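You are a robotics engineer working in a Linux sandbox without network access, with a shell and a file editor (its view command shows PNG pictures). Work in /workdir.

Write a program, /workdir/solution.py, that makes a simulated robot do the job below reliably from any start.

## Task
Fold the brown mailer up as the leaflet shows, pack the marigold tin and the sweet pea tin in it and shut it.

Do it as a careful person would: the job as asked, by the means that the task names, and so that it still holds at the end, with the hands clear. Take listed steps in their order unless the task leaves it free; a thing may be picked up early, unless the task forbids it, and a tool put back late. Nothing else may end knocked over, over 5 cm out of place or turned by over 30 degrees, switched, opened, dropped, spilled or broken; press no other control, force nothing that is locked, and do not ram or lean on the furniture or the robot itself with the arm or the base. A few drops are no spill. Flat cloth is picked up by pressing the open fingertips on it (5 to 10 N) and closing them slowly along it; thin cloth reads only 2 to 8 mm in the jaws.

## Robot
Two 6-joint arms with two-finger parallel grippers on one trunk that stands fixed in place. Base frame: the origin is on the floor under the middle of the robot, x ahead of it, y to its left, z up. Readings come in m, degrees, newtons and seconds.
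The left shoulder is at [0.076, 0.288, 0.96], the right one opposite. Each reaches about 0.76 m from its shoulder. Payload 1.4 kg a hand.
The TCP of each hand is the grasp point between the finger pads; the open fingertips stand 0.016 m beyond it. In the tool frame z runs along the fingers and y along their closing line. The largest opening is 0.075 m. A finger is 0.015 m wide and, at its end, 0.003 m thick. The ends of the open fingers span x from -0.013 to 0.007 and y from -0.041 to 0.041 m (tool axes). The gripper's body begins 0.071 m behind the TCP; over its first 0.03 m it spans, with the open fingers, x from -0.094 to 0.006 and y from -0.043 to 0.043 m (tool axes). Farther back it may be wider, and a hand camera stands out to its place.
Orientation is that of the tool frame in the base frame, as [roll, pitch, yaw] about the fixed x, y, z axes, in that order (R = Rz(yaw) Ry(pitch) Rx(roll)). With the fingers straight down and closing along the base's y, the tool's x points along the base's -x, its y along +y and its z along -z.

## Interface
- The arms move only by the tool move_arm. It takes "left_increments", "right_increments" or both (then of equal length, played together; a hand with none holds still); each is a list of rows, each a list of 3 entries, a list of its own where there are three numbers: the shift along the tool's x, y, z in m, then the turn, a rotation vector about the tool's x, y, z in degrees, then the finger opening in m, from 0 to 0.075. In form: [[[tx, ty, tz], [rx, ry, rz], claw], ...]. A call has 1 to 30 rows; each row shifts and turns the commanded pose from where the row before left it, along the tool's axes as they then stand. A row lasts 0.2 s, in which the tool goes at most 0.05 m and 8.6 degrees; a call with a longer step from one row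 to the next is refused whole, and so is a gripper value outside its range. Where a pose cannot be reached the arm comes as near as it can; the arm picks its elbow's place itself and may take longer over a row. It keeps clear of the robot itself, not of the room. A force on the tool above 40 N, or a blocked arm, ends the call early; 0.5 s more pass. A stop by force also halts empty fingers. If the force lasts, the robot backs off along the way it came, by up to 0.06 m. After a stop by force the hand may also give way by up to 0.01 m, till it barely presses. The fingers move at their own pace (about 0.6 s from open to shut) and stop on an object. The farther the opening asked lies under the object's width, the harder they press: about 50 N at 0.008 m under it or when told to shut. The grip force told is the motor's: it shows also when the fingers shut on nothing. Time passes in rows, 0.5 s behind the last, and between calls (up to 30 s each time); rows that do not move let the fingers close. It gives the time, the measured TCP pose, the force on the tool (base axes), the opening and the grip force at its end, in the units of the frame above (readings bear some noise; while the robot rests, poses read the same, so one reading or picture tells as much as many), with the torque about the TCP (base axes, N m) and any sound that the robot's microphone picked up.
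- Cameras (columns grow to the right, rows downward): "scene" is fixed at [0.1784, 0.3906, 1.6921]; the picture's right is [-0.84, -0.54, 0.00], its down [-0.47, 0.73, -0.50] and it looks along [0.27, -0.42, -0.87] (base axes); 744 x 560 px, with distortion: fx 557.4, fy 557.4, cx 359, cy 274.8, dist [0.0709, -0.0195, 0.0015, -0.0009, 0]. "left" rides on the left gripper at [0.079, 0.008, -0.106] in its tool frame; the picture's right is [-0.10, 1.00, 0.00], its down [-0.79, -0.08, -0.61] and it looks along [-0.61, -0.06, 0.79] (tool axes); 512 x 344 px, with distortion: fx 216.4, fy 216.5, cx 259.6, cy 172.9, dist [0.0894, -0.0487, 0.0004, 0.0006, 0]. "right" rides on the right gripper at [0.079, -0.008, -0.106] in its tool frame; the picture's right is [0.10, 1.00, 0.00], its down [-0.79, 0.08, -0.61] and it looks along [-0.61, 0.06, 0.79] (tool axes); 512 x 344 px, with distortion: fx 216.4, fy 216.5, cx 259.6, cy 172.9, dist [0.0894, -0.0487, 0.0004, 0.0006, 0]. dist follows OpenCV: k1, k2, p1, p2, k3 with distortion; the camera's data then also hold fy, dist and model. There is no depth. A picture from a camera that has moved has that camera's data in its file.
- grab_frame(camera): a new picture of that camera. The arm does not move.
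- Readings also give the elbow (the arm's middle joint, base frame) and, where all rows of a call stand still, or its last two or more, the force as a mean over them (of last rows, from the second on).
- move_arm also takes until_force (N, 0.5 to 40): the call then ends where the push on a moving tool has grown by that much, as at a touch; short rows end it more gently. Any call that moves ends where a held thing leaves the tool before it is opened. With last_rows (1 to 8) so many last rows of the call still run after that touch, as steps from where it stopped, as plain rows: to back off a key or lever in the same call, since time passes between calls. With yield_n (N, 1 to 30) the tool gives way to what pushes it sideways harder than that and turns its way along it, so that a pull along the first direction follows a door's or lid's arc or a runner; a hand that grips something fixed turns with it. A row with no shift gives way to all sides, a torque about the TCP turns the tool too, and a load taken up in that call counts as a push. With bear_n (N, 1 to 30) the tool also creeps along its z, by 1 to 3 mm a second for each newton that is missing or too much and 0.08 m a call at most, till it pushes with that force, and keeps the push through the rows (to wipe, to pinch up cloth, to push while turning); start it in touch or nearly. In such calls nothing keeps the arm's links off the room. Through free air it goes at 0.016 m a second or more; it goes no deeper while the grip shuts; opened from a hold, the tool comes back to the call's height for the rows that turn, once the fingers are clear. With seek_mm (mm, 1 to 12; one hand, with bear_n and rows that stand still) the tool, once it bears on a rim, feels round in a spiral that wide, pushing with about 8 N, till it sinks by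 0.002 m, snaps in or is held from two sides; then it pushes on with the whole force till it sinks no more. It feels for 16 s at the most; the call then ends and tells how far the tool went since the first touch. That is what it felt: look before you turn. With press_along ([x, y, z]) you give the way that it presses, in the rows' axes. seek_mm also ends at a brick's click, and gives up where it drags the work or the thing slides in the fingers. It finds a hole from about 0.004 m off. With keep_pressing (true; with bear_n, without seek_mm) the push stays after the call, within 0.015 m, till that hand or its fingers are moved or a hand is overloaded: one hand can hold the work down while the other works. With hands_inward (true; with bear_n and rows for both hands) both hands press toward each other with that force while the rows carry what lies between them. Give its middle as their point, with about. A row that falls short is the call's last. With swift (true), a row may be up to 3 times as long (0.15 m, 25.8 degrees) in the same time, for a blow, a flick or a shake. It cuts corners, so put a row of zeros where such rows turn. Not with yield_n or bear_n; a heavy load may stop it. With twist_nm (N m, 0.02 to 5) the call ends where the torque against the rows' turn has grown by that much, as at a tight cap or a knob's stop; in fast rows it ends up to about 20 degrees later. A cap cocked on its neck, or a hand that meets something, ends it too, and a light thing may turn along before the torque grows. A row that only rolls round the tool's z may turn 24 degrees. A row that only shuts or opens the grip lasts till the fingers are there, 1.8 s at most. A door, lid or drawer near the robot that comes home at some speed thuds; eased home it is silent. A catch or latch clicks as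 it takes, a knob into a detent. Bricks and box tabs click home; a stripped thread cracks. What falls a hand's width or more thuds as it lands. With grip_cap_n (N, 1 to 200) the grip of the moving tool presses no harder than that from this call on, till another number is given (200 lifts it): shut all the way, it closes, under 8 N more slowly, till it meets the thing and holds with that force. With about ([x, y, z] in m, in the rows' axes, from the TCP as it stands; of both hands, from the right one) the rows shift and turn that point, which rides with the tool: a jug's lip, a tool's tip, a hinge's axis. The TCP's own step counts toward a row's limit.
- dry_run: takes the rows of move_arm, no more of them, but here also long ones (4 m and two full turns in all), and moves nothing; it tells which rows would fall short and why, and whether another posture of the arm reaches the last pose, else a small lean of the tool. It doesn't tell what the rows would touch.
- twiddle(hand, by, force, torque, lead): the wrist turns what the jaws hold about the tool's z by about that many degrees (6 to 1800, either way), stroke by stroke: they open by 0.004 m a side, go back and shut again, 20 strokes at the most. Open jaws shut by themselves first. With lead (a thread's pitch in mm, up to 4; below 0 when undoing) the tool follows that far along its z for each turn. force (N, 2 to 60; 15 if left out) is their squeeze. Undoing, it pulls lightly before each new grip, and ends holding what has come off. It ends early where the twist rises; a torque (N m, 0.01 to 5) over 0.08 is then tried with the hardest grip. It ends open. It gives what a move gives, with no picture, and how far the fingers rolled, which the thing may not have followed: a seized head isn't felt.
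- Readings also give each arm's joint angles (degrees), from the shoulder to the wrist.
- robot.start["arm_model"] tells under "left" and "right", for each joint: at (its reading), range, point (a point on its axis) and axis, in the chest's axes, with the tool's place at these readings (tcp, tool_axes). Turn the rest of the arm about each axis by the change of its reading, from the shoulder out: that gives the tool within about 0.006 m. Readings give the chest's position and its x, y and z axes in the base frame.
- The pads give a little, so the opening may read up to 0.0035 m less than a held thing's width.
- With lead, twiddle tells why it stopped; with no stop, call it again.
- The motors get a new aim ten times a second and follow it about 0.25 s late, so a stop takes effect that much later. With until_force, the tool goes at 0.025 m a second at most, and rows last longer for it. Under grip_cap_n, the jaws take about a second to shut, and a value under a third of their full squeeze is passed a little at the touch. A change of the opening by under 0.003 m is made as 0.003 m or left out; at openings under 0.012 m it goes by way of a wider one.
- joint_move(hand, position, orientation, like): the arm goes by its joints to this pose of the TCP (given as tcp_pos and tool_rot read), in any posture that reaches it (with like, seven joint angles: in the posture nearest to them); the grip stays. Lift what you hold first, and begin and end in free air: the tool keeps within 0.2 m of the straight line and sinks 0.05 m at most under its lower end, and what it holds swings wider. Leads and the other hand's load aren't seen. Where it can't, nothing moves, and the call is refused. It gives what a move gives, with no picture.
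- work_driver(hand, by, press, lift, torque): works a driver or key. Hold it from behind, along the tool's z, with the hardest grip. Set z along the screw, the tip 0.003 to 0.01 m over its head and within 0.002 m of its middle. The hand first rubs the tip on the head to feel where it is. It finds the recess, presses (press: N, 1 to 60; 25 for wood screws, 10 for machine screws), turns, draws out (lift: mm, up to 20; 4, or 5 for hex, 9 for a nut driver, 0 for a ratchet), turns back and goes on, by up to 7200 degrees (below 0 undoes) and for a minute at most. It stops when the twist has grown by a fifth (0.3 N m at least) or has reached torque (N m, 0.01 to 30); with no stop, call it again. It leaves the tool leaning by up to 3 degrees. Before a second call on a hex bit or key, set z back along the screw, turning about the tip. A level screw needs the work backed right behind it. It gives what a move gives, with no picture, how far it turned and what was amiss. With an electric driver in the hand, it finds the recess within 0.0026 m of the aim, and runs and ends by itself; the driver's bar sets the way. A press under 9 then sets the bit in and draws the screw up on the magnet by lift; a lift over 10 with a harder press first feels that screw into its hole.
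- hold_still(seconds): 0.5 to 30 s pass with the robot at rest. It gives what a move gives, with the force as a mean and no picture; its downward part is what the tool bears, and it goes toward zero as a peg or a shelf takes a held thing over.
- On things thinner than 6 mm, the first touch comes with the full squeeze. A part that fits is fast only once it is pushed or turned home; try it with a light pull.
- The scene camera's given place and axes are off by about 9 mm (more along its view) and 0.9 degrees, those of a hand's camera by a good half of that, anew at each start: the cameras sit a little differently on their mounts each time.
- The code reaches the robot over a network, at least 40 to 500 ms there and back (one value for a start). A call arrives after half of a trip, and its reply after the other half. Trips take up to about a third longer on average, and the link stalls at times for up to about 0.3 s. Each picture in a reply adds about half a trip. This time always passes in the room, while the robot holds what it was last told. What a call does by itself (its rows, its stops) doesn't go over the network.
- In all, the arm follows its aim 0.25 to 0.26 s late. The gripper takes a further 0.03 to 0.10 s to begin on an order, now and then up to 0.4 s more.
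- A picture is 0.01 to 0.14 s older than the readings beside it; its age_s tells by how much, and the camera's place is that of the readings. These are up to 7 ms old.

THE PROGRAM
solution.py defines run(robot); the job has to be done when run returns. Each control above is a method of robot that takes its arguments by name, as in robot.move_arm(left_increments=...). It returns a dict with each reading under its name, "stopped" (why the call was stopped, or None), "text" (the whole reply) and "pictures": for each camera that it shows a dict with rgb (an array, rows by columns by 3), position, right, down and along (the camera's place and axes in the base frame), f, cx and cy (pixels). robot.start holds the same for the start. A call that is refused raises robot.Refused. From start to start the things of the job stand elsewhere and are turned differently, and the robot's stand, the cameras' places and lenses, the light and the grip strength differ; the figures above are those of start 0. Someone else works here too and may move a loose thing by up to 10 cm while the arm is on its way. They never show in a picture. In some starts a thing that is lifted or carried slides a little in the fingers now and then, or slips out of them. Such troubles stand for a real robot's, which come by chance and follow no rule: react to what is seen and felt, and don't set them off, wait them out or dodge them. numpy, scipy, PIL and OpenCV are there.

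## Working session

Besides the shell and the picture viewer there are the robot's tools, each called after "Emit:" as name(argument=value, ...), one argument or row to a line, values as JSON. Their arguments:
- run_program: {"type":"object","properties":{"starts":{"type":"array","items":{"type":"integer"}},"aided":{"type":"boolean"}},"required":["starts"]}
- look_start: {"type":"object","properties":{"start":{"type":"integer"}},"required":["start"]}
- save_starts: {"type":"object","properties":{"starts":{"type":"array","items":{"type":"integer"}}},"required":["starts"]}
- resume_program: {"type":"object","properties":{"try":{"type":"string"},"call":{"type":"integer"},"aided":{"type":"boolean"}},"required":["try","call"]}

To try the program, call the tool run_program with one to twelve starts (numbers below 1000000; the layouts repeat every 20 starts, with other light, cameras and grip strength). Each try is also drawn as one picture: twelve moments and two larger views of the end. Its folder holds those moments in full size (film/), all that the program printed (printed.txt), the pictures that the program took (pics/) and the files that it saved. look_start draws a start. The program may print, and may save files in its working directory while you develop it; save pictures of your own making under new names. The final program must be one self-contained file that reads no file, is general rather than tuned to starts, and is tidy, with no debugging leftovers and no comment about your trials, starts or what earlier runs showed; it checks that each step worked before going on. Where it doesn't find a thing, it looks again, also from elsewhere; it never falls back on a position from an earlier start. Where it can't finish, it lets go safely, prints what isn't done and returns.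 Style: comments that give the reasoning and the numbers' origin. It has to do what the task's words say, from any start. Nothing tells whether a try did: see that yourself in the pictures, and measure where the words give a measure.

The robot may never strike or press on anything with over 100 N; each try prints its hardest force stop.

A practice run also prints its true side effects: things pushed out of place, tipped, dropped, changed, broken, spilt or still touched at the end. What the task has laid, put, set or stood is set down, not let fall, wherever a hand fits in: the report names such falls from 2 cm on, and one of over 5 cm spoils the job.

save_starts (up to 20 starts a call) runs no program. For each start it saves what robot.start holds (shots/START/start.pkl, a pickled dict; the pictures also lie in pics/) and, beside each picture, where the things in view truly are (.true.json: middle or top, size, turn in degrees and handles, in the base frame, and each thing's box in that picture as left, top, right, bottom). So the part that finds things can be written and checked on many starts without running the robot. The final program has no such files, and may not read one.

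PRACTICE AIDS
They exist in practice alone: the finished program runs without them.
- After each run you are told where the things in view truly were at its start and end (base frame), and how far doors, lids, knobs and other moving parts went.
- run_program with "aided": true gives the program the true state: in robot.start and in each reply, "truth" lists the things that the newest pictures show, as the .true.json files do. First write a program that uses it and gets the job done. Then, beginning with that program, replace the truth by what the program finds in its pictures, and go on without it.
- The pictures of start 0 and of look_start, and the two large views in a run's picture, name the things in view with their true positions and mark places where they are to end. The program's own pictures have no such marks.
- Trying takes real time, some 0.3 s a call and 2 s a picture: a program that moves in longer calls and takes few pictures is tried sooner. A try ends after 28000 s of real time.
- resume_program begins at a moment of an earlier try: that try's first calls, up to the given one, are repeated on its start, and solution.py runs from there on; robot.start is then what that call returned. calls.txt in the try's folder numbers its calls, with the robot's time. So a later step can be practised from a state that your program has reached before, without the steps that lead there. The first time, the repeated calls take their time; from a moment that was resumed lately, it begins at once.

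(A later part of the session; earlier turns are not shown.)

```bash
cd /workdir; cat src/a_geom.py src/a_hand.py src/f_plan.py
```

```text
import re
from collections import defaultdict, namedtuple
from contextlib import suppress
from copy import copy
from functools import cache, partial
from itertools import chain, compress, product
from operator import itemgetter

import cv2
import numpy as np
from scipy.ndimage import map_coordinates
from scipy.optimize import least_squares
from scipy.spatial.distance import cdist
from scipy.spatial.transform import Rotation

# All lengths are in mm and all angles in degrees; the robot's metres are converted where they come in.
X, Y, Z = np.eye(3)


class Trouble(Exception):
    """A step did not work out."""


class NoWay(Trouble):
    """A move could not be planned; nothing has moved."""


def vec(*parts):
    return np.array(parts, float)


def unit(v):
    v = np.asarray(v, float)
    return v / np.linalg.norm(v)


def sin(angle):
    return np.sin(np.radians(angle))


def cos(angle):
    return np.cos(np.radians(angle))


def angle_of(x, y):
    return np.degrees(np.arctan2(y, x))


def turn(axis, angle):
    """Rotation matrix about a unit axis, or one for each of many angles."""
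    x, y, z = axis
    cross, angle = np.array([[0, -z, y], [z, 0, -x], [-y, x, 0]]), np.asarray(angle)[..., None, None]
    return np.eye(3) + sin(angle) * cross + (1 - cos(angle)) * (cross @ cross)


def from_rotvec(v):
    angle = np.linalg.norm(v)
    return turn(np.asarray(v) / angle, angle) if angle > 1e-12 else np.eye(3)


def to_rotvec(R):
    return Rotation.from_matrix(R).as_rotvec(degrees=True)


def pose(position, R=np.eye(3)):
    T = np.zeros(np.shape(R)[:-2] + (4, 4))
    T[..., :3, :3], T[..., :3, 3], T[..., 3, 3] = R, position, 1
    return T


def inverse(T):
    return pose(-T[:3, :3].T @ T[:3, 3], T[:3, :3].T)


def apply(T, points):
    return np.asarray(points, float) @ T[:3, :3].T + T[:3, 3]


def nudge(T, six):
    """The pose shifted and turned about its own origin, both along the outer axes."""
    return pose(T[:3, 3] + six[:3], from_rotvec(six[3:]) @ T[:3, :3])


def difference(A, B):
    """The nudge that takes pose A to pose B."""
    return np.r_[B[:3, 3] - A[:3, 3], to_rotvec(B[:3, :3] @ A[:3, :3].T)]


def pieces(A, B, step, swing):
    """Into how many pieces the way from A to B must be cut to keep within a step and a swing."""
    d = difference(A, B)
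    return max(1, int(np.ceil(max(np.linalg.norm(d[:3]) / step, np.linalg.norm(d[3:]) / swing) - 1e-6)))


def raised(T, height):
    return pose(T[:3, 3] + height * Z, T[:3, :3])


# The hand in the tool's frame, as blocks from corner to corner: body, motor with wrist, and camera on its stalk.
BLOCKS = np.array([[(-94, -43, -101), (7, 43, -71)], [(-80, -36, -205), (-8, 36, -101)],
                   [(0, -23, -122), (97, 23, -90)]], float)
HAND_CORNERS = np.array([corner for block in BLOCKS for corner in product(*block.T)] + [(0, 0, 16)])
# A finger flares out behind its tip: how far behind, how wide toward -x, and how thick.
FLARE = np.array([(0, 18, 33, 44, 57, 65), (6, 18, 32, 44, 65, 94), (2.3, 5, 9.5, 15, 25, 25)])
# Radii of balls round the wrist's motors and up the forearm to the elbow, where the robot keeps its arms well apart.
BALLS = vec(38, 38, 48, 55, 90, 118, 128)
SPHERE = np.array([unit(p) for p in product((-1, 0, 1), repeat=3) if any(p)])
# The robot refuses moves that bring these balls (x, y, z, radius in the tool's frame) to its beam or its other wrist.
GUARD = np.array([(x, side * y, z, radius) for side in (-1, 1) for x, y, z, radius in (
    (-2, 35, 2, 20), (-34, 33, -46, 34), (-82, 50, -63, 23), (-7, 45, -53, 27), (85, 0, -124, 28), (-37, 0, -182, 40))], float)
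BEAM_POINTS = np.array(list(product(np.linspace(-90, 165, 8), np.linspace(-450, 450, 22), (815, 885))))
FINGER = 2.3    # thickness of a fingertip
NOTCH = 3.2     # the jaws take no smaller step than 3 mm
WEDGE = 55      # the lowest tilt at which the hand's body still clears the table


def off_beam(points):
    """How far points are from the robot's beam, and from the feet of the arms on it."""
    x, y, z = points[..., 0], abs(points[..., 1]), points[..., 2]
    out = np.stack([x - 155, y - 420, abs(z - 828) - 27], -1)
    return np.minimum(np.linalg.norm(np.maximum(out, 0), axis=-1) + np.minimum(out.max(-1), 0), np.hypot(x - 76, y - 288) - 35)


def guard_at(poses):
    return GUARD[:, :3] @ poses[:, :3, :3].transpose(0, 2, 1) + poses[:, None, :3, 3]


def arms_apart(one, other):
    """How far the guarded hand of each arm keeps from the other's wrist; an arm is given as poses and their balls."""
    return min((np.linalg.norm(guard_at(poses)[:, :, None] - balls[:, 2], axis=-1) - GUARD[:, 3:]).min() - 52
               for (poses, _), (_, balls) in ((one, other), (other, one)))


def jaws(out, tilt=0, lean=0, spin=0):
    """Tool axes for fingers that close along `out`, leant across that line and then tilted toward `out`."""
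    upright = np.c_[np.cross(out, -Z), out, -Z] @ turn(Z, spin)
    return turn(np.cross(Z, out), tilt) @ turn(out, -lean) @ upright


def hand_clearance(T, gap, points):
    """About how far the points stay from the hand. Fingertips are placed more surely, and get 6 mm for free."""
    local = (points - T[:3, 3]) @ T[:3, :3]
    local = local[abs(local[:, 1]) < 80]
    blocks = np.maximum(BLOCKS[:, :1] - local, local - BLOCKS[:, 1:]).max(2)
    x, y, back = local[:, 0], abs(local[:, 1]) - gap / 2, 16 - local[:, 2]
    wide, thick = (np.interp(back, FLARE[0], part) for part in FLARE[1:])
    fingers = np.max([-back, back - 87, x - 7, 0.75 * (-x - wide), -y, 0.9 * (y - thick)], 0)
    fingers = np.where(fingers > 0, fingers + np.interp(back, (20, 60), (6, 0)), fingers - 3)
    return min(blocks.min(initial=37), fingers.min(initial=37))


def wrist_clearance(balls, points, table):
    """How far the points and the table stay from wrist and forearm."""
    nearest = np.linalg.norm(points[:, None] - balls, axis=2).min(0, initial=200)
    return (np.minimum(nearest, balls[:, 2] - table) - BALLS).min()


def block_points(count):
    return [np.array(list(product(*np.linspace(low, high, count).T))) for low, high in BLOCKS]


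@cache
def hand_points(gap, count=5):
    """Points all over the hand, `count` along each edge of its blocks."""
    return np.vstack(block_points(count) + [(x, side * (gap / 2 + thick), 16 - back) for side in (-1, 1)
                                            for back, wide, thick in FLARE.T
                                            for x in np.linspace(7, -wide, 2 + int(wide * count / 75))])


def arm_points(T, gap, balls):
    return np.vstack([apply(T, hand_points(gap))] + [middle + radius * SPHERE for middle, radius in zip(balls, BALLS)])


def hand_parts(gap):
    """The hand as convex parts, each given by points on it: body, motor, fingers and, last, the camera."""
    body, motor, camera = block_points(5)
    flare = np.vstack([FLARE.T, FLARE.T[-1] + 22 * X])
    fingers = [np.array([(x, side * (gap / 2 + y), 17 - back) for back, wide, thick in flare[k:k + 2]
                         for x in (8, -wide - 2) for y in (-1.5, thick + 2)]) for side in (-1, 1) for k in range(6)]
    return [body * [1, 1.1, 1], motor, *fingers, camera]


class Thing:
    """Something that stands on the table, as a block with rounded corners, whose sides may lean back."""

    def __init__(self, place, half, radius, height, lean=0):
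        self.place, self.half, self.radius, self.height, self.lean = place, half, radius, height, lean

    def beside(self, points):
        local = (points[..., :2] - self.place[:2, 3]) @ self.place[:2, :2]
        out = abs(local) - self.half
        return np.linalg.norm(np.maximum(out, 0), axis=-1) + np.minimum(out.max(-1), 0) - self.radius

    def distance(self, points):
        up = points[..., 2] - TABLE
        return np.maximum(self.beside(points) + self.lean * up, up - self.height)


def room_among(things, poses, points):
    """For each pose, how far the points that ride on it stay from all things, up to 40 mm."""
    room, middle = np.full(len(poses), 40.0), (points.min(0) + points.max(0)) / 2
    for thing in things:
        size = np.linalg.norm(points - middle, axis=1).max()
        near = thing.distance(poses[:, :3, :3] @ middle + poses[:, :3, 3]) < size + 40
        placed_points = points @ poses[near, :3, :3].transpose(0, 2, 1) + poses[near, None, :3, 3]
        room[near] = np.minimum(room[near], thing.distance(placed_points).min(1))
    return room


def arm_room(things, arm, poses, gap):
    """The same for a hand with its wrist and forearm."""
    balls = arm.chain.balls(poses)
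    return np.min([room_among(things, poses, hand_points(gap, 3))] +
                  [(thing.distance(balls) - BALLS).min(1) for thing in things], 0)


class Key:
    """A moment of a stroke, in the box's frame: the middle between the fingertips and how the hand is swung
    about it, the opening, the force to exert, the fold angles by then, and whether the tips touch anything.
    A stroke that slides the box also says how far that has `moved` by then."""

    def __init__(self, point, swing=np.eye(3), gap=0, force=(0, 0, 0), angles=None, touching=True, moved=np.eye(4)):
        self.frame, self.gap, self.force = moved @ pose(point, swing), gap, vec(*force)
        self.angles, self.touching, self.moved = angles or {}, bool(touching), moved

    def in_the_way(self, points, T):
        """The points that the hand, at pose T, is not meant to touch: not those at its tips or between its jaws."""
        if not self.touching:
            return points
        x, y, z = ((points - T[:3, 3]) @ T[:3, :3]).T
        at_tips = x ** 2 + (abs(y) - self.gap / 2) ** 2 + (z - 16) ** 2 < 17 ** 2
        return points[~(at_tips | (0 < self.gap < 15) & (abs(y) < 11) & (z > -60))]


def grasp(R, shift=(0, 0, 0)):
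    """The tool's pose in a key's frame, set so that the lowest corner of the 10 x 5 mm tips is on its level."""
    return pose(shift + (5 * abs(R[2, 0]) + 2.3 * abs(R[2, 1])) * Z - 16 * R[:, 2], R)


def leanings(out, leans, cost=0.15, shifts=((0, 0, 0),)):
    """Grasps that close along `out`, each with its cost: the less it leans, the better."""
    least = min(map(np.linalg.norm, shifts))
    return [(grasp(jaws(out, 0, lean, spin), shift), cost * abs(lean) + 0.03 * (np.linalg.norm(shift) - least))
            for lean in leans for spin in (0, 180) for shift in shifts]


def pointings(tilts, shifts=((0, 0, 0),), cost=0.1):
    """Grasps for shut fingers that only press, and so may come from any side."""
    return [(grasp(jaws(turn(Z, way) @ X, tilt, 0, spin), shift), cost * tilt + 0.03 * np.linalg.norm(shift))
            for tilt in tilts for way in range(0, 360, 15 if tilt else 45) for spin in range(0, 360 if tilt else 45, 45)
            for shift in shifts]


NO_GO = -99.0


def merit_of(slack, room):
    """Up to 12 degrees of slack in the joints and 12 mm of room count; under 1 and 3 it is not tried."""
    return np.where((slack >= 1) & (room >= 3), np.minimum(slack, 12) + np.minimum(room, 12) - 12, NO_GO)


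class Stroke:
    """What a hand does in one go: named runs of keys, and the grasps that might do for them."""

    def __init__(self, grasps, **runs):
        self.grasps, self.costs = np.array([G for G, _ in grasps]), np.array([cost for _, cost in grasps])
        self.runs = runs
        self.keys = [key for run in runs.values() for key in run]
        self.checked = self.keys[:1] + [key for run in runs.values() for key in run[(len(run) - 1) % 3::3]]

    def among(self, angles):
        """Notes where the card stands at each key, given the folds that the stroke leaves alone."""
        cards, rims = ([apply(key.moved, card_points({**angles, **key.angles}, points)) for key in self.checked]
                       for points in (GRIDS, RIMS))
        self.raised = [points[points[:, 2] > 4] for points in cards]      # what lies flat counts as table
        self.rim = thinned(np.vstack(rims), 8)
        return self

    def reach(self, arm, boxes, bench, usable, keys):
        """The slack and the room among other things, for each place of the box and each usable grasp."""
        slack, room = np.full((2, len(boxes), len(self.grasps)), NO_GO)
        place, which = np.nonzero(np.broadcast_to(usable, slack.shape))
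        least, roll = np.full(len(place), 99.0), None
        for key in keys:
            poses = boxes[place] @ key.frame @ self.grasps[which]
            now, before, roll = arm.slack(poses, np.linalg.norm(key.force)), roll, arm.chain.rough(poses)[0][:, 5]
            if before is not None:
                now[abs(roll - before) > 150] = NO_GO       # the roll would jump from one end of its range to the other
            if key.touching and key.frame[2, 3] < 4:
                now[poses[:, 0, 3] < bench.edge + 15 + key.gap / 2] = NO_GO     # there is no table under the tips
            least = np.minimum(least, now)
            place, which, roll, least = (part[least >= 1] for part in (place, which, roll, least))
        slack[place, which], room[place, which] = least, 40
        for key in self.checked:
            around = arm_room(bench.things.values(), arm, boxes[place] @ key.frame @ self.grasps[which], key.gap)
            room[place, which] = np.minimum(room[place, which], around - 6)     # their places are less sure
            place, which = (part[around >= 9] for part in (place, which))
        return slack, room

    def room(self, G, leeway, arm=None, box=None, busy=()):
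        """How far a grasp keeps from table and card, and from `busy`: the card and the arm that the other hand moves.
        Card gives when it is grazed, so it may be allowed some leeway."""
        least, other, busy = 12, busy[2:], list(zip(busy, (leeway, 0)))
        if any(hand_clearance(self.keys[2].frame @ G, 0, points[::8]) + spare < 3 for points, spare in busy):    # a quick test
            return 0
        for key, own in zip(self.checked, self.raised):
            T = key.frame @ G
            balls, least = arm and arm.balls_in(box, T), min(least, apply(T, HAND_CORNERS[:-1])[:, 2].min())
            for points, spare in [(own, leeway)] + busy * key.touching:
                least = min(least, hand_clearance(T, key.gap, key.in_the_way(points, T)) + spare)
                if arm:
                    least = min(least, wrist_clearance(balls, points, spare) + spare)
                if least < 3:
                    return least
            if other and key.touching:
                least = min(least, arms_apart((T[None], balls[None]), other))
        return least

    def chart(self, arms, boxes, bench):
        """For each arm, the merit of the best grasp at each of many places of the box."""
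        card = np.array([self.room(G, bench.leeway) for G in self.grasps])
        found = [self.reach(arm, boxes, bench, card >= 3, self.checked) for arm in arms]
        return [(merit_of(slack, np.minimum(room, card)) - self.costs).max(1) for slack, room in found]

    def choose(self, arm, box, bench, busy=(), shy=0):
        """The best grasp at one place, with its merit. `shy` is a cost per mm for keeping toward the other arm."""
        (slack,), (room,) = self.reach(arm, box[None], bench, True, self.keys)
        toward = arm.chain.sense * (box @ self.keys[-1].frame @ self.grasps @ vec(0, 0, -120, 1))[:, 1]
        shyness = shy * (toward - toward.min())
        bound, best, chosen = merit_of(slack, room) - self.costs - shyness, NO_GO, (NO_GO, None)
        for k in np.argsort(-bound):
            if bound[k] <= best + 0.5:
                break
            merit = merit_of(slack[k], min(room[k], self.room(self.grasps[k], bench.leeway, arm, box, busy))) - self.costs[k]
            if merit - shyness[k] > best:
                best, chosen = merit - shyness[k], (merit, self.grasps[k])
        return chosen

    def swept(self, arm, box, G):
        """All that the card passes through and all that the arm does, as points; then the arm's poses and balls."""
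        poses = np.array([key.frame @ G for key in self.checked])
        balls = arm.balls_in(box, poses)
        hand = [arm_points(T, key.gap, own) for key, T, own in zip(self.checked, poses, balls)]
        return thinned(np.vstack(self.raised)), thinned(np.vstack(hand)), poses, balls


class Step:
    """A part of the job that is done with the box in one place: one hand's stroke, while the other may hold.
    If the box cannot be moved afterwards, the place has to suit the step that comes `then` as well."""

    def __init__(self, angles, stroke, hold=None, hands=("left", "right"), then=None):
        self.stroke, self.hold, self.hands, self.then = stroke.among(angles), hold and hold.among(angles), hands, then

    def chart(self, boxes, bench):
        """A quick rating of many places. The holding hand is only asked to be able to reach the floor."""
        arms, merits = [bench.arms[hand] for hand in self.hands], np.full(len(boxes), NO_GO)
        free = bench.margin(boxes, self.stroke.rim) > 15
        ratings = self.stroke.chart(arms, boxes[free], bench)
        for arm, rating in zip(arms, ratings) if self.hold else ():
            far = np.linalg.norm(boxes[free, :2, 3] - arm.partner.chain.points[0, :2], axis=1)
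            rating -= np.interp(far, (480, 620, 680), (0, 6, 99))
        merits[free] = np.max(ratings, 0)
        return np.minimum(merits, self.then.chart(boxes, bench)) if self.then else merits

    def plan(self, box, bench, margin=6):
        """(merit, grip for the stroke, grip for the holding hand) at one place, or None."""
        plans, following = [], self.then.plan(box, bench) if self.then else (np.inf,)
        if not following or bench.margin(box[None], self.stroke.rim)[0] <= margin:
            return None
        for arm in map(bench.arms.get, self.hands):
            tried = None
            for shy in (0, 0.04, 0.2):
                merit, G = self.stroke.choose(arm, box, bench, shy=shy)
                if G is None or np.array_equal(G, tried):
                    continue
                grip, tried = Grip(bench, arm, self.stroke, G), G
                if not self.hold:
                    plans.append((min(merit, following[0]), grip, None))
                    break
                held, H = self.hold.choose(arm.partner, box, bench, self.stroke.swept(arm, box, G))
                if H is not None:
                    plans.append((min(merit, held + 6), grip, Grip(bench, arm.partner, self.hold, H)))
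                if held > 0:
                    break
        return max(plans, key=lambda plan: plan[0], default=None)
```

```bash
cd /workdir; cat src/n_job.py src/o_run.py
```

```text
class Folder(Mover):
    """How each stroke is played."""

    def prise(self, name, grip):
        """As the jaws close, the inner tip draws the card against the outer one, and then sticks and slips by turns.
        The roll has to begin while it sticks, and before it has got far onto the flap, which it would hold down."""
        grip.play("near", step=20, free=True)
        grip.arm.settle()
        grip.play("land", step=3)
        tilt = 3
        for notches in range(6, -2, -1):
            grip.play([prise_key(name, notches, max(0, (notches - 5) * NOTCH), tilt, press=22)], step=3)
            tilt += np.clip(0.2 * (grip.arm.grip - 7), -0.6, 0.6)       # at about 7 N, both tips bear alike
            if notches <= 1 and grip.arm.grip >= 8:
                break
        grip.play(prise_roll(name, notches), swing=5.5)
        grip.play("away", step=8)

    def wedge(self, grip):
        grip.play("near", step=15, free=True)
        grip.arm.settle()
        grip.play("under", step=3)

    def overfold(self, grip, beyond=0):
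        grip.play("over")
        grip.insist("over", beyond)
        grip.play("back")
        grip.play("away", step=12)

    def raise_wall(self, grip):
        self.wedge(grip)
        grip.play("rise")
        self.overfold(grip, 4)      # under 7 N the arm bends by about that much, which its readings do not show

    def fold_ear(self, grip):
        grip.play("near", step=15, free=True)
        grip.arm.settle()
        self.overfold(grip)

    def square_wall(self, grip):
        grip.take_hold()
        grip.play("right")
        grip.let_go()

    def raise_flap(self, grip):
        self.wedge(grip)
        grip.play("rise")
        grip.play("back")
        grip.play("away", step=12)

    def roll_flap(self, side, grip):
        grip.play("near", step=15, free=True)
        grip.play("over")
        grip.play("down", step=4)
        clicks = grip.arm.clicks
        grip.play("shut")
        grip.pinch("shut", 4)
        for key in grip.stroke.runs["home"]:
            if grip.arm.clicks == clicks:
                grip.play([key])
        grip.play(grip.stroke.runs["away"][:1])
        grip.let_go()
        if grip.arm.clicks > clicks:
            self.clicked.add(side)

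    def press_home(self, side, grip):
        clicks = grip.arm.clicks
        grip.play("near", step=15, free=True)
        grip.arm.settle()
        grip.play("press", step=3)
        grip.let_go()
        if grip.arm.clicks > clicks:
            self.clicked.add(side)

    def fold_wing(self, grip):
        grip.play("near", step=15, free=True)
        grip.arm.settle()
        grip.play("sweep")
        grip.play("shut")
        grip.pinch("shut", 50)
        grip.let_go()

    def bend_tuck(self, grip):
        grip.play("near", step=15, free=True)
        grip.pinch("shut", 15)
        grip.play("bend", step=10, swing=7)
        grip.play("back", step=10, swing=7)
        grip.let_go()

    def packing(self, name, angles):
        """The step that puts a tin down: at one end of the box, or well beside the tin that is already there."""
        place = self.things[name].place[:3, 3]
        arm = min(self.arms.values(), key=lambda arm: np.linalg.norm(arm.chain.points[0] - place))
        u = next((-np.sign(u) * np.clip(68 - abs(u), 36, 47) for u, _, _ in self.packed.values()), 72 * TINS.index(name) - 36)
        return pack_step((u, -3), arm.hand, angles)

    def reach_for(self, name, put):
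        """Brings the open hand over a tin, with the same lean that setting it down needs, so that it stays level."""
        arm, things = put.arm, self.things
        picking = lambda grasps: tin_stroke(apply(inverse(self.box), things[name].place[:3, 3] + (things[name].height - TIN_HEIGHT) * Z),
                                            grasps, 75, 50).among(self.angles)
        for _ in range(3):
            stroke = picking([(pose(0 * Z, turn(Z, way)) @ put.chosen, 0) for way in range(0, 360, 10)])
            self.things = {key: thing for key, thing in things.items() if key not in (name, "board")}
            G, self.things = stroke.choose(arm, self.box, self)[1], things
            if G is None:
                raise Trouble(f"the {name} is out of reach")
            Grip(self, arm, stroke, G).come()
            before = things.pop(name).place[:3, 3]
            now = self.note_tin(name, self.look(arm.hand), before[:2], 120)
            if now is None or name in self.packed:
                break
            if np.linalg.norm(now - before) < 12:
                return Grip(self, arm, picking([(G, 0)]), G)
        raise Trouble(f"the {name} is not where it was")

    def set_down(self, grip):
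        grip.pinching = True
        grip.come()
        grip.arm.settle()
        grip.play("near", step=10)
        grip.play("down", step=3)
        grip.arm.load = np.zeros((0, 3))
        grip.let_go()

    def pack(self, name, put):
        arm, pick = put.arm, self.reach_for(name, put)
        holding = lambda: 2 * TIN_RADIUS - 12 < arm.gap < 2 * TIN_RADIUS + 5
        pick.play("near", step=15, free=True)
        arm.settle()
        pick.play("down")
        pick.pinch("down", 25)
        tin = self.things.pop(name)
        if not holding():
            pick.let_go()
            raise Trouble(f"the {name} was missed")
        arm.load = apply(inverse(arm.pose()) @ tin.place, ring(TIN_RADIUS, tin.height - TIN_HEIGHT))
        try:
            pick.play("away", step=12)
            put.pinching = True
            put.come()
            self.aim_at_box(arm)
        except Trouble:
            if holding():
                self.set_down(pick)
            raise
        finally:
            if not holding():
                arm.load = np.zeros((0, 3))
        if not holding():
            raise Trouble(f"the {name} has slipped out")
        self.set_down(put)
        self.note_tin(name, self.look(arm.hand), self.box[:2, 3], 120)

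    def lower_lid(self, grip):
        grip.play("near", step=15, free=True)
        grip.play("draw")
        grip.play("away")

    def shut_lid(self, grip):
        grip.play("near", step=15, free=True)
        grip.arm.settle()
        grip.play("draw", step=5)
        grip.play("press", step=4)
        grip.play("away", step=12)


# `done` is asked with the degrees that a fold may fall short by; `guesses` are the folds after a success and after usual failures;
# `before` are the folds at its beginning if all goes as expected.
Task = namedtuple("Task", "name done step work guesses before")
SIDES = ("left", "right")
ATTEMPTS = 8


class Job(Folder):
    """Always does the first thing that the pictures show to be still undone."""

    def __init__(self, robot):
        super().__init__(robot)
        self.tasks, self.clicked, self.passed = [], set(), set()
        self.list_tasks()

    def add(self, name, done, step, work, *guesses):
        before = {name: angle for task in self.tasks for guess in task.guesses[:1] for name, angle in guess.items()}
        self.tasks.append(Task(name, done, step, work, guesses, before))

    def past(self, *limits):
        """A test for any one of some folds, or of sums of folds, being past its angle."""
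        return lambda ease: any(sum(self.angles.get(name, 0) for name in names) > angle - ease for *names, angle in limits)

    def list_tasks(self):
        """In the leaflet's order, after the four free edges have been prised off the table."""
        for name, root in (("left inner", "left outer"), ("right inner", "right outer"), ("front", "front"), ("tuck", "back")):
            self.add(f"prise the {name} flap", self.past((name, 9), (root, 30)), partial(prise_step, name),
                     partial(self.prise, name), {name: 12})
        ears = lambda wall: {f"{side} {wall} ear": -38 for side in SIDES}
        self.add("raise the back wall", self.past(("back", 83), ("left back ear", 15)), partial(wall_step, "back"), self.raise_wall,
                 {"back": 95, "lid": -7, "tuck": 7, "left wing": 0, "right wing": 0, **ears("back")})
        self.add("raise the front wall", self.past(("front", 83), ("left front ear", 15)), partial(wall_step, "front"), self.raise_wall,
                 {"front": 95, **ears("front")})
        for side, wall in product(SIDES, ("back", "front")):
            name = f"{side} {wall} ear"
            self.add(f"fold the {name} in", self.past((name, 68), (f"{side} outer", 25)), partial(ear_step, name),
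                     self.fold_ear, {name: 85})
        for wall in ("back", "front"):      # the ears pass under the side flaps' creases from 84 degrees on
            self.add(f"square the {wall} wall", self.past((wall, 86)), partial(square_step, wall), self.square_wall, {wall: 89})
        for side in SIDES:      # an outer wall only stays up once its inner wall has latched
            self.add(f"raise the {side} flap", self.past((f"{side} outer", 35), (f"{side} top", f"{side} inner", HOOKED + 8)),
                     partial(flap_step, side), self.raise_flap, side_angles(side, 48, 10, 15))
            self.add(f"roll the {side} flap in", lambda ease, side=side: self.stands(side), partial(roll_step, side),
                     partial(self.roll_flap, side), side_angles(side, 90, 90, 90), side_angles(side, 55, 42, 62))
            self.add(f"press the {side} side home", lambda ease, side=side: f"{side} inner" in self.locked,
                     partial(home_step, side), partial(self.press_home, side), side_angles(side, 90, 90, 90))
        for side in SIDES:
            self.add(f"fold the {side} wing", self.past((f"{side} wing", 92), ("lid", 15)), partial(wing_step, side),
                     self.fold_wing, {f"{side} wing": 97, "lid": -5})
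        self.add("bend the tuck", self.past(("tuck", 42), ("lid", 15)), tuck_step, self.bend_tuck, {"lid": -23, "tuck": 49})
        for name in TINS:
            self.add(f"pack the {name}", lambda ease, name=name: name in self.packed, partial(self.packing, name),
                     partial(self.pack, name))
        self.add("lower the lid", self.past(("lid", 15)), lower_step, self.lower_lid, {"lid": 26, "tuck": 50})
        self.add("shut the lid", self.past(("lid", 84)), lid_step, self.shut_lid,
                 {"lid": 90, "tuck": 90, "left wing": 92, "right wing": 92}, {"lid": 50, "tuck": 60})

    def undone(self):
        """Each attempt makes a task 1 degree easier. Folds are seen to about 2 degrees, so one that has passed gets 4 more."""
        return [task for task in self.tasks if not task.done(len(self.tried[task.name]) + 4 * (task.name in self.passed))]

    def attempt(self, task, later):
        try:
            grip, holder = self.arrange(task, later)
        finally:
            self.tried[task.name].append(placement(self.box))
        self.begin(grip, holder)
        self.guesses = list(task.guesses)
        task.work(grip)
        if holder:
            holder.let_go()

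    def stands(self, side):
        outer, top, inner = (self.angles.get(f"{side} {part}", 0) for part in ("outer", "top", "inner"))
        return outer > 80 and (side in self.clicked or outer + top + inner > 235)

    def take_stock(self):
        """A side counts as latched when it stands and its tabs have clicked, or have been pressed on twice.
        Once both are, they hold the front and the back wall square as well."""
        for arm in self.arms.values():
            self.withdraw(arm)
        self.inspect()
        for side in SIDES:
            if self.stands(side) and (side in self.clicked or len(self.tried[f"press the {side} side home"]) > 1):
                both = all(f"{other} inner" in self.locked for other in SIDES if other != side)
                self.locked.update({name: 90 for name in side_angles(side, 90, 90, 90) if both or side in name})
        self.angles.update(self.locked)
        for name in TINS:
            if name not in self.things and name not in self.packed:
                self.seek_tin(name, [self.look("scene")])

    def finish(self):
        self.survey()
        while self.undone():
            task, *later = self.undone()
            self.passed.update(earlier.name for earlier in self.tasks[:self.tasks.index(task)])
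            if len(self.tried[task.name]) == ATTEMPTS:
                raise Trouble(f"{ATTEMPTS} attempts to {task.name} have failed")
            try:
                self.attempt(task, later)
            except Trouble as trouble:
                print(f"Could not {task.name}: {trouble}.")
            self.take_stock()

    def stand_clear(self):
        """Lowers what a hand may still hold till it rests, lets go, and takes both hands away."""
        for arm in self.arms.values():
            if len(arm.load):
                with suppress(Trouble):
                    arm.move(raised(arm.goal(), TABLE - apply(arm.goal(), arm.load)[:, 2].min()), step=5, until_force=15)
                arm.load = np.zeros((0, 3))
                arm.move(arm.pose(), 75)
            self.withdraw(arm)
        for arm in self.arms.values():
            with suppress(Trouble):
                self.park(arm)


def run(robot):
    job = Job(robot)
    try:
        job.finish()
    except (Trouble, robot.Refused) as trouble:
        print(f"Stopped: {trouble}. Not done: {', '.join(task.name for task in job.undone())}.")
    job.stand_clear()
```

```bash
cd /workdir; cat src/h_bench.py src/i_steps.py src/m_mover.py
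```

```text
class Grip:
    """A stroke as one arm plays it, with the grasp that was chosen."""

    def __init__(self, bench, arm, stroke, G):
        self.bench, self.arm, self.stroke = bench, arm, stroke
        self.chosen, self.G, self.pinching = G, G @ pose(-arm.extra * Z), False

    def poses(self, keys):
        return [self.bench.box @ key.frame @ self.G for key in keys]

    def stations(self, run):
        keys = self.stroke.runs[run]
        return zip(self.poses(keys), [self.bench.box[:3, :3] @ key.force for key in keys])

    def come(self):
        first = self.stroke.keys[0]
        self.bench.travel(self.arm, self.poses([first])[0], 0 if self.pinching else first.gap)

    def play(self, run, gap=None, step=7, swing=5, **options):
        """Plays a run, given by its name or as keys."""
        keys = self.stroke.runs[run] if isinstance(run, str) else run
        gap = 0 if self.pinching else [key.gap for key in keys] if gap is None else gap
        self.arm.move(self.poses(keys), gap,
                      [self.bench.box[:3, :3] @ key.force for key in keys], step=step, swing=swing, **options)

    def pinch(self, run, force):
        """Shuts the jaws where a run ends. With a cap on their force they take about a second over it."""
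        self.pinching = True
        self.play(self.stroke.runs[run][-1:], grip_cap_n=force)
        self.arm.read(self.arm.robot.hold_still(seconds=0.7))

    def take_hold(self):
        self.play("near", step=20, free=True)
        if "shut" in self.stroke.runs:
            self.pinch("shut", 20)
        else:
            self.play("press", step=3)

    def let_go(self):
        self.pinching = False
        self.play(self.stroke.runs["away"][:1], grip_cap_n=200)
        self.play("away", step=10)

    def insist(self, run, beyond=0):
        """Pushes on until the fingertips read as being at a run's last key, or so far `beyond` it."""
        key, more = self.stroke.runs[run][-1], 0
        for _ in range(4):
            tips = inverse(self.bench.box) @ self.arm.pose() @ inverse(self.G)
            lag = beyond + (key.frame - tips)[:3, 3] @ unit(key.force)
            if lag < 1 or more > 14:
                break
            more = min(more + lag, 15)
            self.arm.move(self.bench.box @ pose(more * unit(key.force)) @ key.frame @ self.G, key.gap,
                          self.bench.box[:3, :3] @ key.force, step=4)


class Bench:
    """The two arms and what is known of the table; moves the hands about without knocking anything."""

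    def __init__(self, robot):
        self.robot = robot
        self.arms = {hand: Arm(robot, hand) for hand in ("left", "right")}
        self.arms["left"].partner, self.arms["right"].partner = self.arms["right"], self.arms["left"]
        self.box, self.angles = None, {}
        self.guesses = []       # what else the folds may be, after a step and before it has been looked at
        self.leeway = 0         # by how much plans may cut into their distance from the card
        self.things, self.edge = {}, 0      # whatever else stands on the table, and the x of its near edge

    def margin(self, boxes, card):
        """How far the card keeps from other things and from the robot, and its floor from the table's edge."""
        nearest = lambda points: (boxes[:, 0, :3] @ points.T).min(1, initial=1e3) + boxes[:, 0, 3]
        return np.min([room_among(self.things.values(), boxes, card), nearest(corners("floor")) - self.edge,
                       nearest(card[card[:, 2] > 50]) - 150, nearest(card.mean(0)[None]) - self.edge - 25], 0)

    def rest_pose(self, arm):
        side = -arm.chain.sense
        return pose(vec(300, 530 * side, TABLE + 215), turn(Z, 20 * side) @ jaws(Y))

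    def room_for(self, arm, gap):
        """A function that tells how clear the arm and its load keep of everything, at the worst of some poses."""
        other = arm.partner.pose()[None], arm.partner.chain.balls(arm.partner.pose()[None])
        points = np.vstack([arm_points(other[0][0], arm.partner.gap, other[1][0])] +
                           [apply(self.box, card_points({**self.angles, **guess}))
                            for guess in [{}, *self.guesses] if self.box is not None])

        def room(poses):
            load, balls = np.vstack([apply(T, arm.load) for T in poses]), arm.chain.balls(poses)
            return min(arm_room(self.things.values(), arm, poses, gap).min(), cdist(load, points).min(initial=99),
                       *(thing.distance(load).min(initial=99) for thing in self.things.values()), arms_apart((poses, balls), other),
                       *(min(hand_clearance(T, gap, points), apply(T, HAND_CORNERS)[:, 2].min() - TABLE,
                             wrist_clearance(own, points, TABLE)) for T, own in zip(poses, balls)))

        return room

    def travel(self, arm, T, gap=None):
        """Through free air, straight by the joints or by the shortest detour over the table that keeps clear."""
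        opening = arm.opening if gap is None else gap
        room, first, last = self.room_for(arm, arm.gap if len(arm.load) else opening), arm.aim, arm.posture(T)
        ends = np.array([arm.goal(), T])
        need, spare = min(20, room(ends) - 3), min(0, arm.slack(ends).min()) - 1
        clear = lambda poses: arm.slack(poses).min() > spare and room(poses) > need
        lifts = [vec(0, -a, b, c, 0, 0) for a in (0, 12, 24, 36) for b, c in ((0, 0), (-15, 15), (15, 0))]
        bound = lambda q: np.clip(q, *(arm.chain.limits + [3, -3]).T)
        rest = arm.posture(self.rest_pose(arm))
        ways = [[first, bound(first + a), *via, bound(last + b), last] for a in lifts for b in lifts for via in ([], [rest])]
        ways.sort(key=lambda way: abs(np.diff(way, axis=0) * vec(1, 1, 1, 0.5, 0.5, 0.2)).sum())
        known = {}
        for way in ways:
            legs = [(a, b) for a, b in zip(way, way[1:]) if abs(a - b).max() > 0.01]
            for a, b in legs:
                key = (a.tobytes(), b.tobytes())
                known[key] = known[key] if key in known else clear(np.array(arm.between(a, b)))
                if not known[key]:
                    break
            else:
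                arm.move([P for a, b in legs for P in arm.between(a, b)] + [T], opening, step=45, swing=8, free=True)
                return arm.make_sure()
        raise NoWay(f"there is no free way for the {arm.hand} hand")

    def withdraw(self, arm):
        """Backs a hand out of whatever it was doing, along its fingers or else upward."""
        T, room = arm.pose(), self.room_for(arm, arm.gap)
        if room(T[None]) > 12 and not arm.push.any():
            return
        with suppress(Trouble):
            arm.move(T, min(arm.gap + 12 * (arm.gap > 0.8), 75), grip_cap_n=200)
        ways = [nudge(T, np.r_[75 * unit(way), 0, 0, 0]) for way in (-T[:3, 2], Z - T[:3, 2], Z, Z + X - T[:3, 2])]
        for away in sorted(ways, key=lambda away: arm.slack(away[None])[0] < 0):
            with suppress(Trouble):
                return arm.move(away, step=8)

    def park(self, arm):
        if np.linalg.norm(difference(arm.goal(), self.rest_pose(arm))) > 5:
            self.travel(arm, self.rest_pose(arm))


def floor_hold(spots):
    return hold_stroke(vec(0, 0, 0), [(u, v, 0) for u, v in spots])


def prise_step(name, angles):
    return Step(angles, prise_stroke(name))


def wall_step(name, angles):
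    stroke, clear = (front_stroke(), (5, 18)) if name == "front" else (back_stroke(), (-24, -36))
    return Step(angles, stroke, floor_hold(product((-35, 0, 35), clear)))


def side_hold(side):
    return floor_hold((-side_of(side) * u, v) for u in (20, 45, 65) for v in (-15, 15))


def ear_step(name, angles):
    return Step(angles, ear_stroke(name, angles), side_hold(name))


def square_step(name, angles):
    return Step(angles, square_stroke(name, angles))


def flap_step(side, angles):
    return Step(angles, flap_stroke(side), side_hold(side))


def roll_step(side, angles):
    return Step(angles, roll_stroke(side, angles), side_hold(side))


def home_step(side, angles):
    return Step(angles, home_stroke(side))


def wing_step(side, angles):
    return Step(angles, wing_stroke(side, angles), floor_hold((-side_of(side) * u, v) for u in (0, 25, 50) for v in (-25, 0)))


def tuck_step(angles):
    return Step(angles, tuck_stroke(angles), wall_carry([np.eye(4)], sides=True))


def pack_step(spot, hand, angles):
    axes = [jaws(turn(Z, way) @ Y, 0, lean) for way in range(0, 360, 15) for lean in range(-27, 28, 9)]
    return Step(angles, tin_stroke(vec(*spot, CARD), tin_grasps(axes), 60, 66), hands=[hand])


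def lower_step(angles):
    return Step(angles, lower_stroke(angles), then=lid_step({**angles, "lid": 26}))


def lid_step(angles):
    return Step(angles, lid_stroke(angles), stop_stroke())


PLACES = np.array(list(product(range(225, 560, 25), range(-30, 451, 30), range(-180, 180, 15))), float)
BOXES = np.array([placed(*place) for place in PLACES])
# Where a hand may press the blank, as long as the wall that the spot hangs on lies flat.
DRAG_SPOTS = [(None, 115, 0), (None, 50, -35), ("front", 105, -75), ("back", 105, 75), ("back", 50, 130), ("back", 50, 190)]
MOVE_COST = 7       # so much merit is given up rather than move the box
GOOD_ENOUGH = 1.5   # some 7 degrees of slack and 7 mm of room


def turned_near(place, other):
    """The same place, with its yaw counted so that it is within half a turn of the other's."""
    return place - 360 * np.round((place - other)[..., 2:] / 360) * Z


def haul(place, other):
    """How far apart two places of the box are; a degree counts as 3 mm."""
    return np.linalg.norm((turned_near(place, other) - other) * [1, 1, 3], axis=-1)


def arc(place, other):
    """The box's poses on the even curve from one place to another, on which it turns about a fixed pole."""
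    *chord, swing = turned_near(other, place) - place
    parts = np.linspace(0, 1, int(haul(place, other) / 14) + 2)[1:]
    lengths = parts * np.sinc(parts * swing / 360) / np.sinc(swing / 360)
    shifts = lengths[:, None] * (turn(Z, (parts - 1) * swing / 2) @ vec(*chord, 0))
    return pose(vec(*place[:2], TABLE) + shifts, turn(Z, place[2] + parts * swing))


class Mover(Surveyor):
    """The arms cannot point back at their shoulders, so the box has to be turned and shifted to suit each step."""

    def __init__(self, robot):
        super().__init__(robot)
        self.charts = {}
        self.tried = defaultdict(list)      # for each task, where the box lay at each attempt

    def outlook(self, tasks):
        """What each place is worth for these tasks to come, if the box is moved whenever that pays."""
        worth = np.zeros(len(PLACES))
        for task in reversed(tasks):
            if task.name not in self.charts:
                self.charts[task.name] = task.step(task.before).chart(BOXES, self)
            worth += self.charts[task.name] - self.charts[task.name].max()
            worth = np.maximum(worth - worth.max(), -MOVE_COST)
        return worth

    def way_to(self, goal):
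        """The first leg of a free way for the box, which may go round one corner; None if there is no such way."""
        now, card = placement(self.box), thinned(card_points(self.angles, RIMS), 8)
        margin = min(15, self.margin(self.box[None], card)[0] - 2)
        corners = PLACES[self.margin(BOXES, card) > 15]
        for corner in [goal, *corners[np.argsort(haul(corners, now) + haul(corners, goal))[:600]]]:
            if haul(now, corner) > 5 and self.margin(np.vstack([arc(now, corner), arc(corner, goal)]), card).min() > margin:
                return list(inverse(self.box) @ arc(now, corner))
        return None

    def best_place(self, step, chart, later):
        worth = chart - chart.max() + self.outlook(later) - haul(PLACES, placement(self.box)) / 150
        for arm in self.arms.values() if self.angles.get("back", 0) < 70 else ():      # it takes both hands to fetch it back
            worth -= np.interp(cdist(PLACES[:, :2], arm.chain.points[:1, :2])[:, 0], (620, 760), (0, 8))
        for _ in range(25):
            k = worth.argmax()
            if chart[k] <= NO_GO / 2:
                break
            plan = step.plan(BOXES[k], self)
            if plan and plan[0] > chart[k] - 4 and self.way_to(PLACES[k]):
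                return PLACES[k], plan[0]
            worth[haul(PLACES, PLACES[k]) < 50] -= 3       # its neighbours are likely to fail alike
            worth[k] = -np.inf
        raise NoWay("there is no place for the box where the arms can work on it")

    def arrange(self, task, later):
        """Where no plan keeps well clear of the card, one that grazes it has to do."""
        for self.leeway in (0, 5):
            with suppress(NoWay):
                return self.bring_to_hand(task, later)
        self.leeway = 12
        return self.bring_to_hand(task, later)

    def bring_to_hand(self, task, later):
        """Returns the grips for a task, once the box lies where it can be done, and not where it has failed twice."""
        goal, promised = None, np.inf
        shunned = lambda places: sum(8 * (haul(places, place) < 70) for place in self.tried[task.name][1:])
        for _ in range(10):
            step, now = task.step(self.angles), placement(self.box)
            margin = min(6, self.margin(self.box[None], card_points(self.angles, RIMS))[0] - 5)       # no worse than it lies
            chart, plan = step.chart(BOXES, self) - shunned(PLACES), step.plan(self.box, self, margin)
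            arrived = goal is not None and haul(now, goal) < 25
            if plan and (arrived or plan[0] - shunned(now) > min(chart.max() - MOVE_COST, GOOD_ENOUGH, promised - 3)):
                return plan[1:]
            try:
                if goal is None or arrived:
                    goal, promised = self.best_place(step, chart, later)
                self.slide_toward(goal)
            except NoWay:
                if plan:
                    return plan[1:]
                raise
        raise Trouble("the box does not get to its place")

    def drag_steps(self, way):
        """Two fingertips of one hand only skid when they try to turn the blank; so each hand takes a spot of its own.
        These are the steps for the three handiest pairs of spots."""
        spots = [vec(side * u, v, 0) for side in (-1, 1) for wall, u, v in DRAG_SPOTS if self.angles.get(wall, 0) < 5]
        lie = np.array([apply(T, spots) for T in (self.box, self.box @ way[-1])])
        far = [np.linalg.norm(lie[..., :2] - handy, axis=-1).max(0) ** 2 for handy in ((380, 330), (380, -330))]
        pairs = sorted((left + right, k, m) for (k, left), (m, right) in product(*map(enumerate, far))
                       if np.linalg.norm(spots[k] - spots[m]) > 190)
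        return [Step(self.angles, drag_stroke(way, spots[k]), drag_stroke(way, spots[m]), ["left"]) for _, k, m in pairs[:3]]

    def slide_steps(self, way):
        if self.angles.get("front", 0) > 60:
            return [Step(self.angles, wall_carry(way, len(self.locked) > 10))]
        return [Step(self.angles, tuck_carry(way, self.angles))] * (self.angles.get("back", 0) > 70) + self.drag_steps(way)

    def fetch_steps(self):
        """A flat blank that lies too far out for both hands is drawn toward the middle by one, and may turn as it likes."""
        now = placement(self.box)
        if self.angles.get("back", 0) < 30 and abs(now[1]) > 250:
            for x in (0, -40, 40):
                way = arc(now, now + (x, -100 * np.sign(now[1]), 0))
                if self.margin(way[-1:], FLAT)[0] > 10:
                    way = list(inverse(self.box) @ way)
                    yield way, Step(self.angles, drag_stroke(way, 35 * Y))

    def slide_toward(self, goal):
        """Slides the box as far along its way as the hands can in one go."""
        way = self.way_to(goal) or []
        ways = [way[:count] for count in range(len(way), 0, -max(1, len(way) // 8))]
        choices = chain(((way, step) for way in ways for step in self.slide_steps(way)), self.fetch_steps())
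        for way, step in choices:
            plan = step.plan(self.box, self, -20)
            if plan:
                break
        else:
            raise NoWay("no hand can slide the box")
        _, grip, mate = plan
        self.begin(grip, mate).take_hold()
        self.trail = [self.box] + [self.box @ T for T in way]
        if mate:
            grip.arm.move_together(zip(grip.stations("slide"), mate.stations("slide")))
            mate.let_go()
        else:
            grip.play("slide", step=20)
        grip.let_go()
        self.box = self.box @ way[-1]
        self.inspect()

    def begin(self, grip, holder=None):
        """Brings the hands to their strokes; each checks with its own camera where the box is before it goes down."""
        self.park(grip.arm if holder else grip.arm.partner)
        if holder:
            holder.come()
            self.aim_at_box(holder.arm)
            holder.take_hold()
        grip.come()
        self.aim_at_box(grip.arm)
        return grip
```

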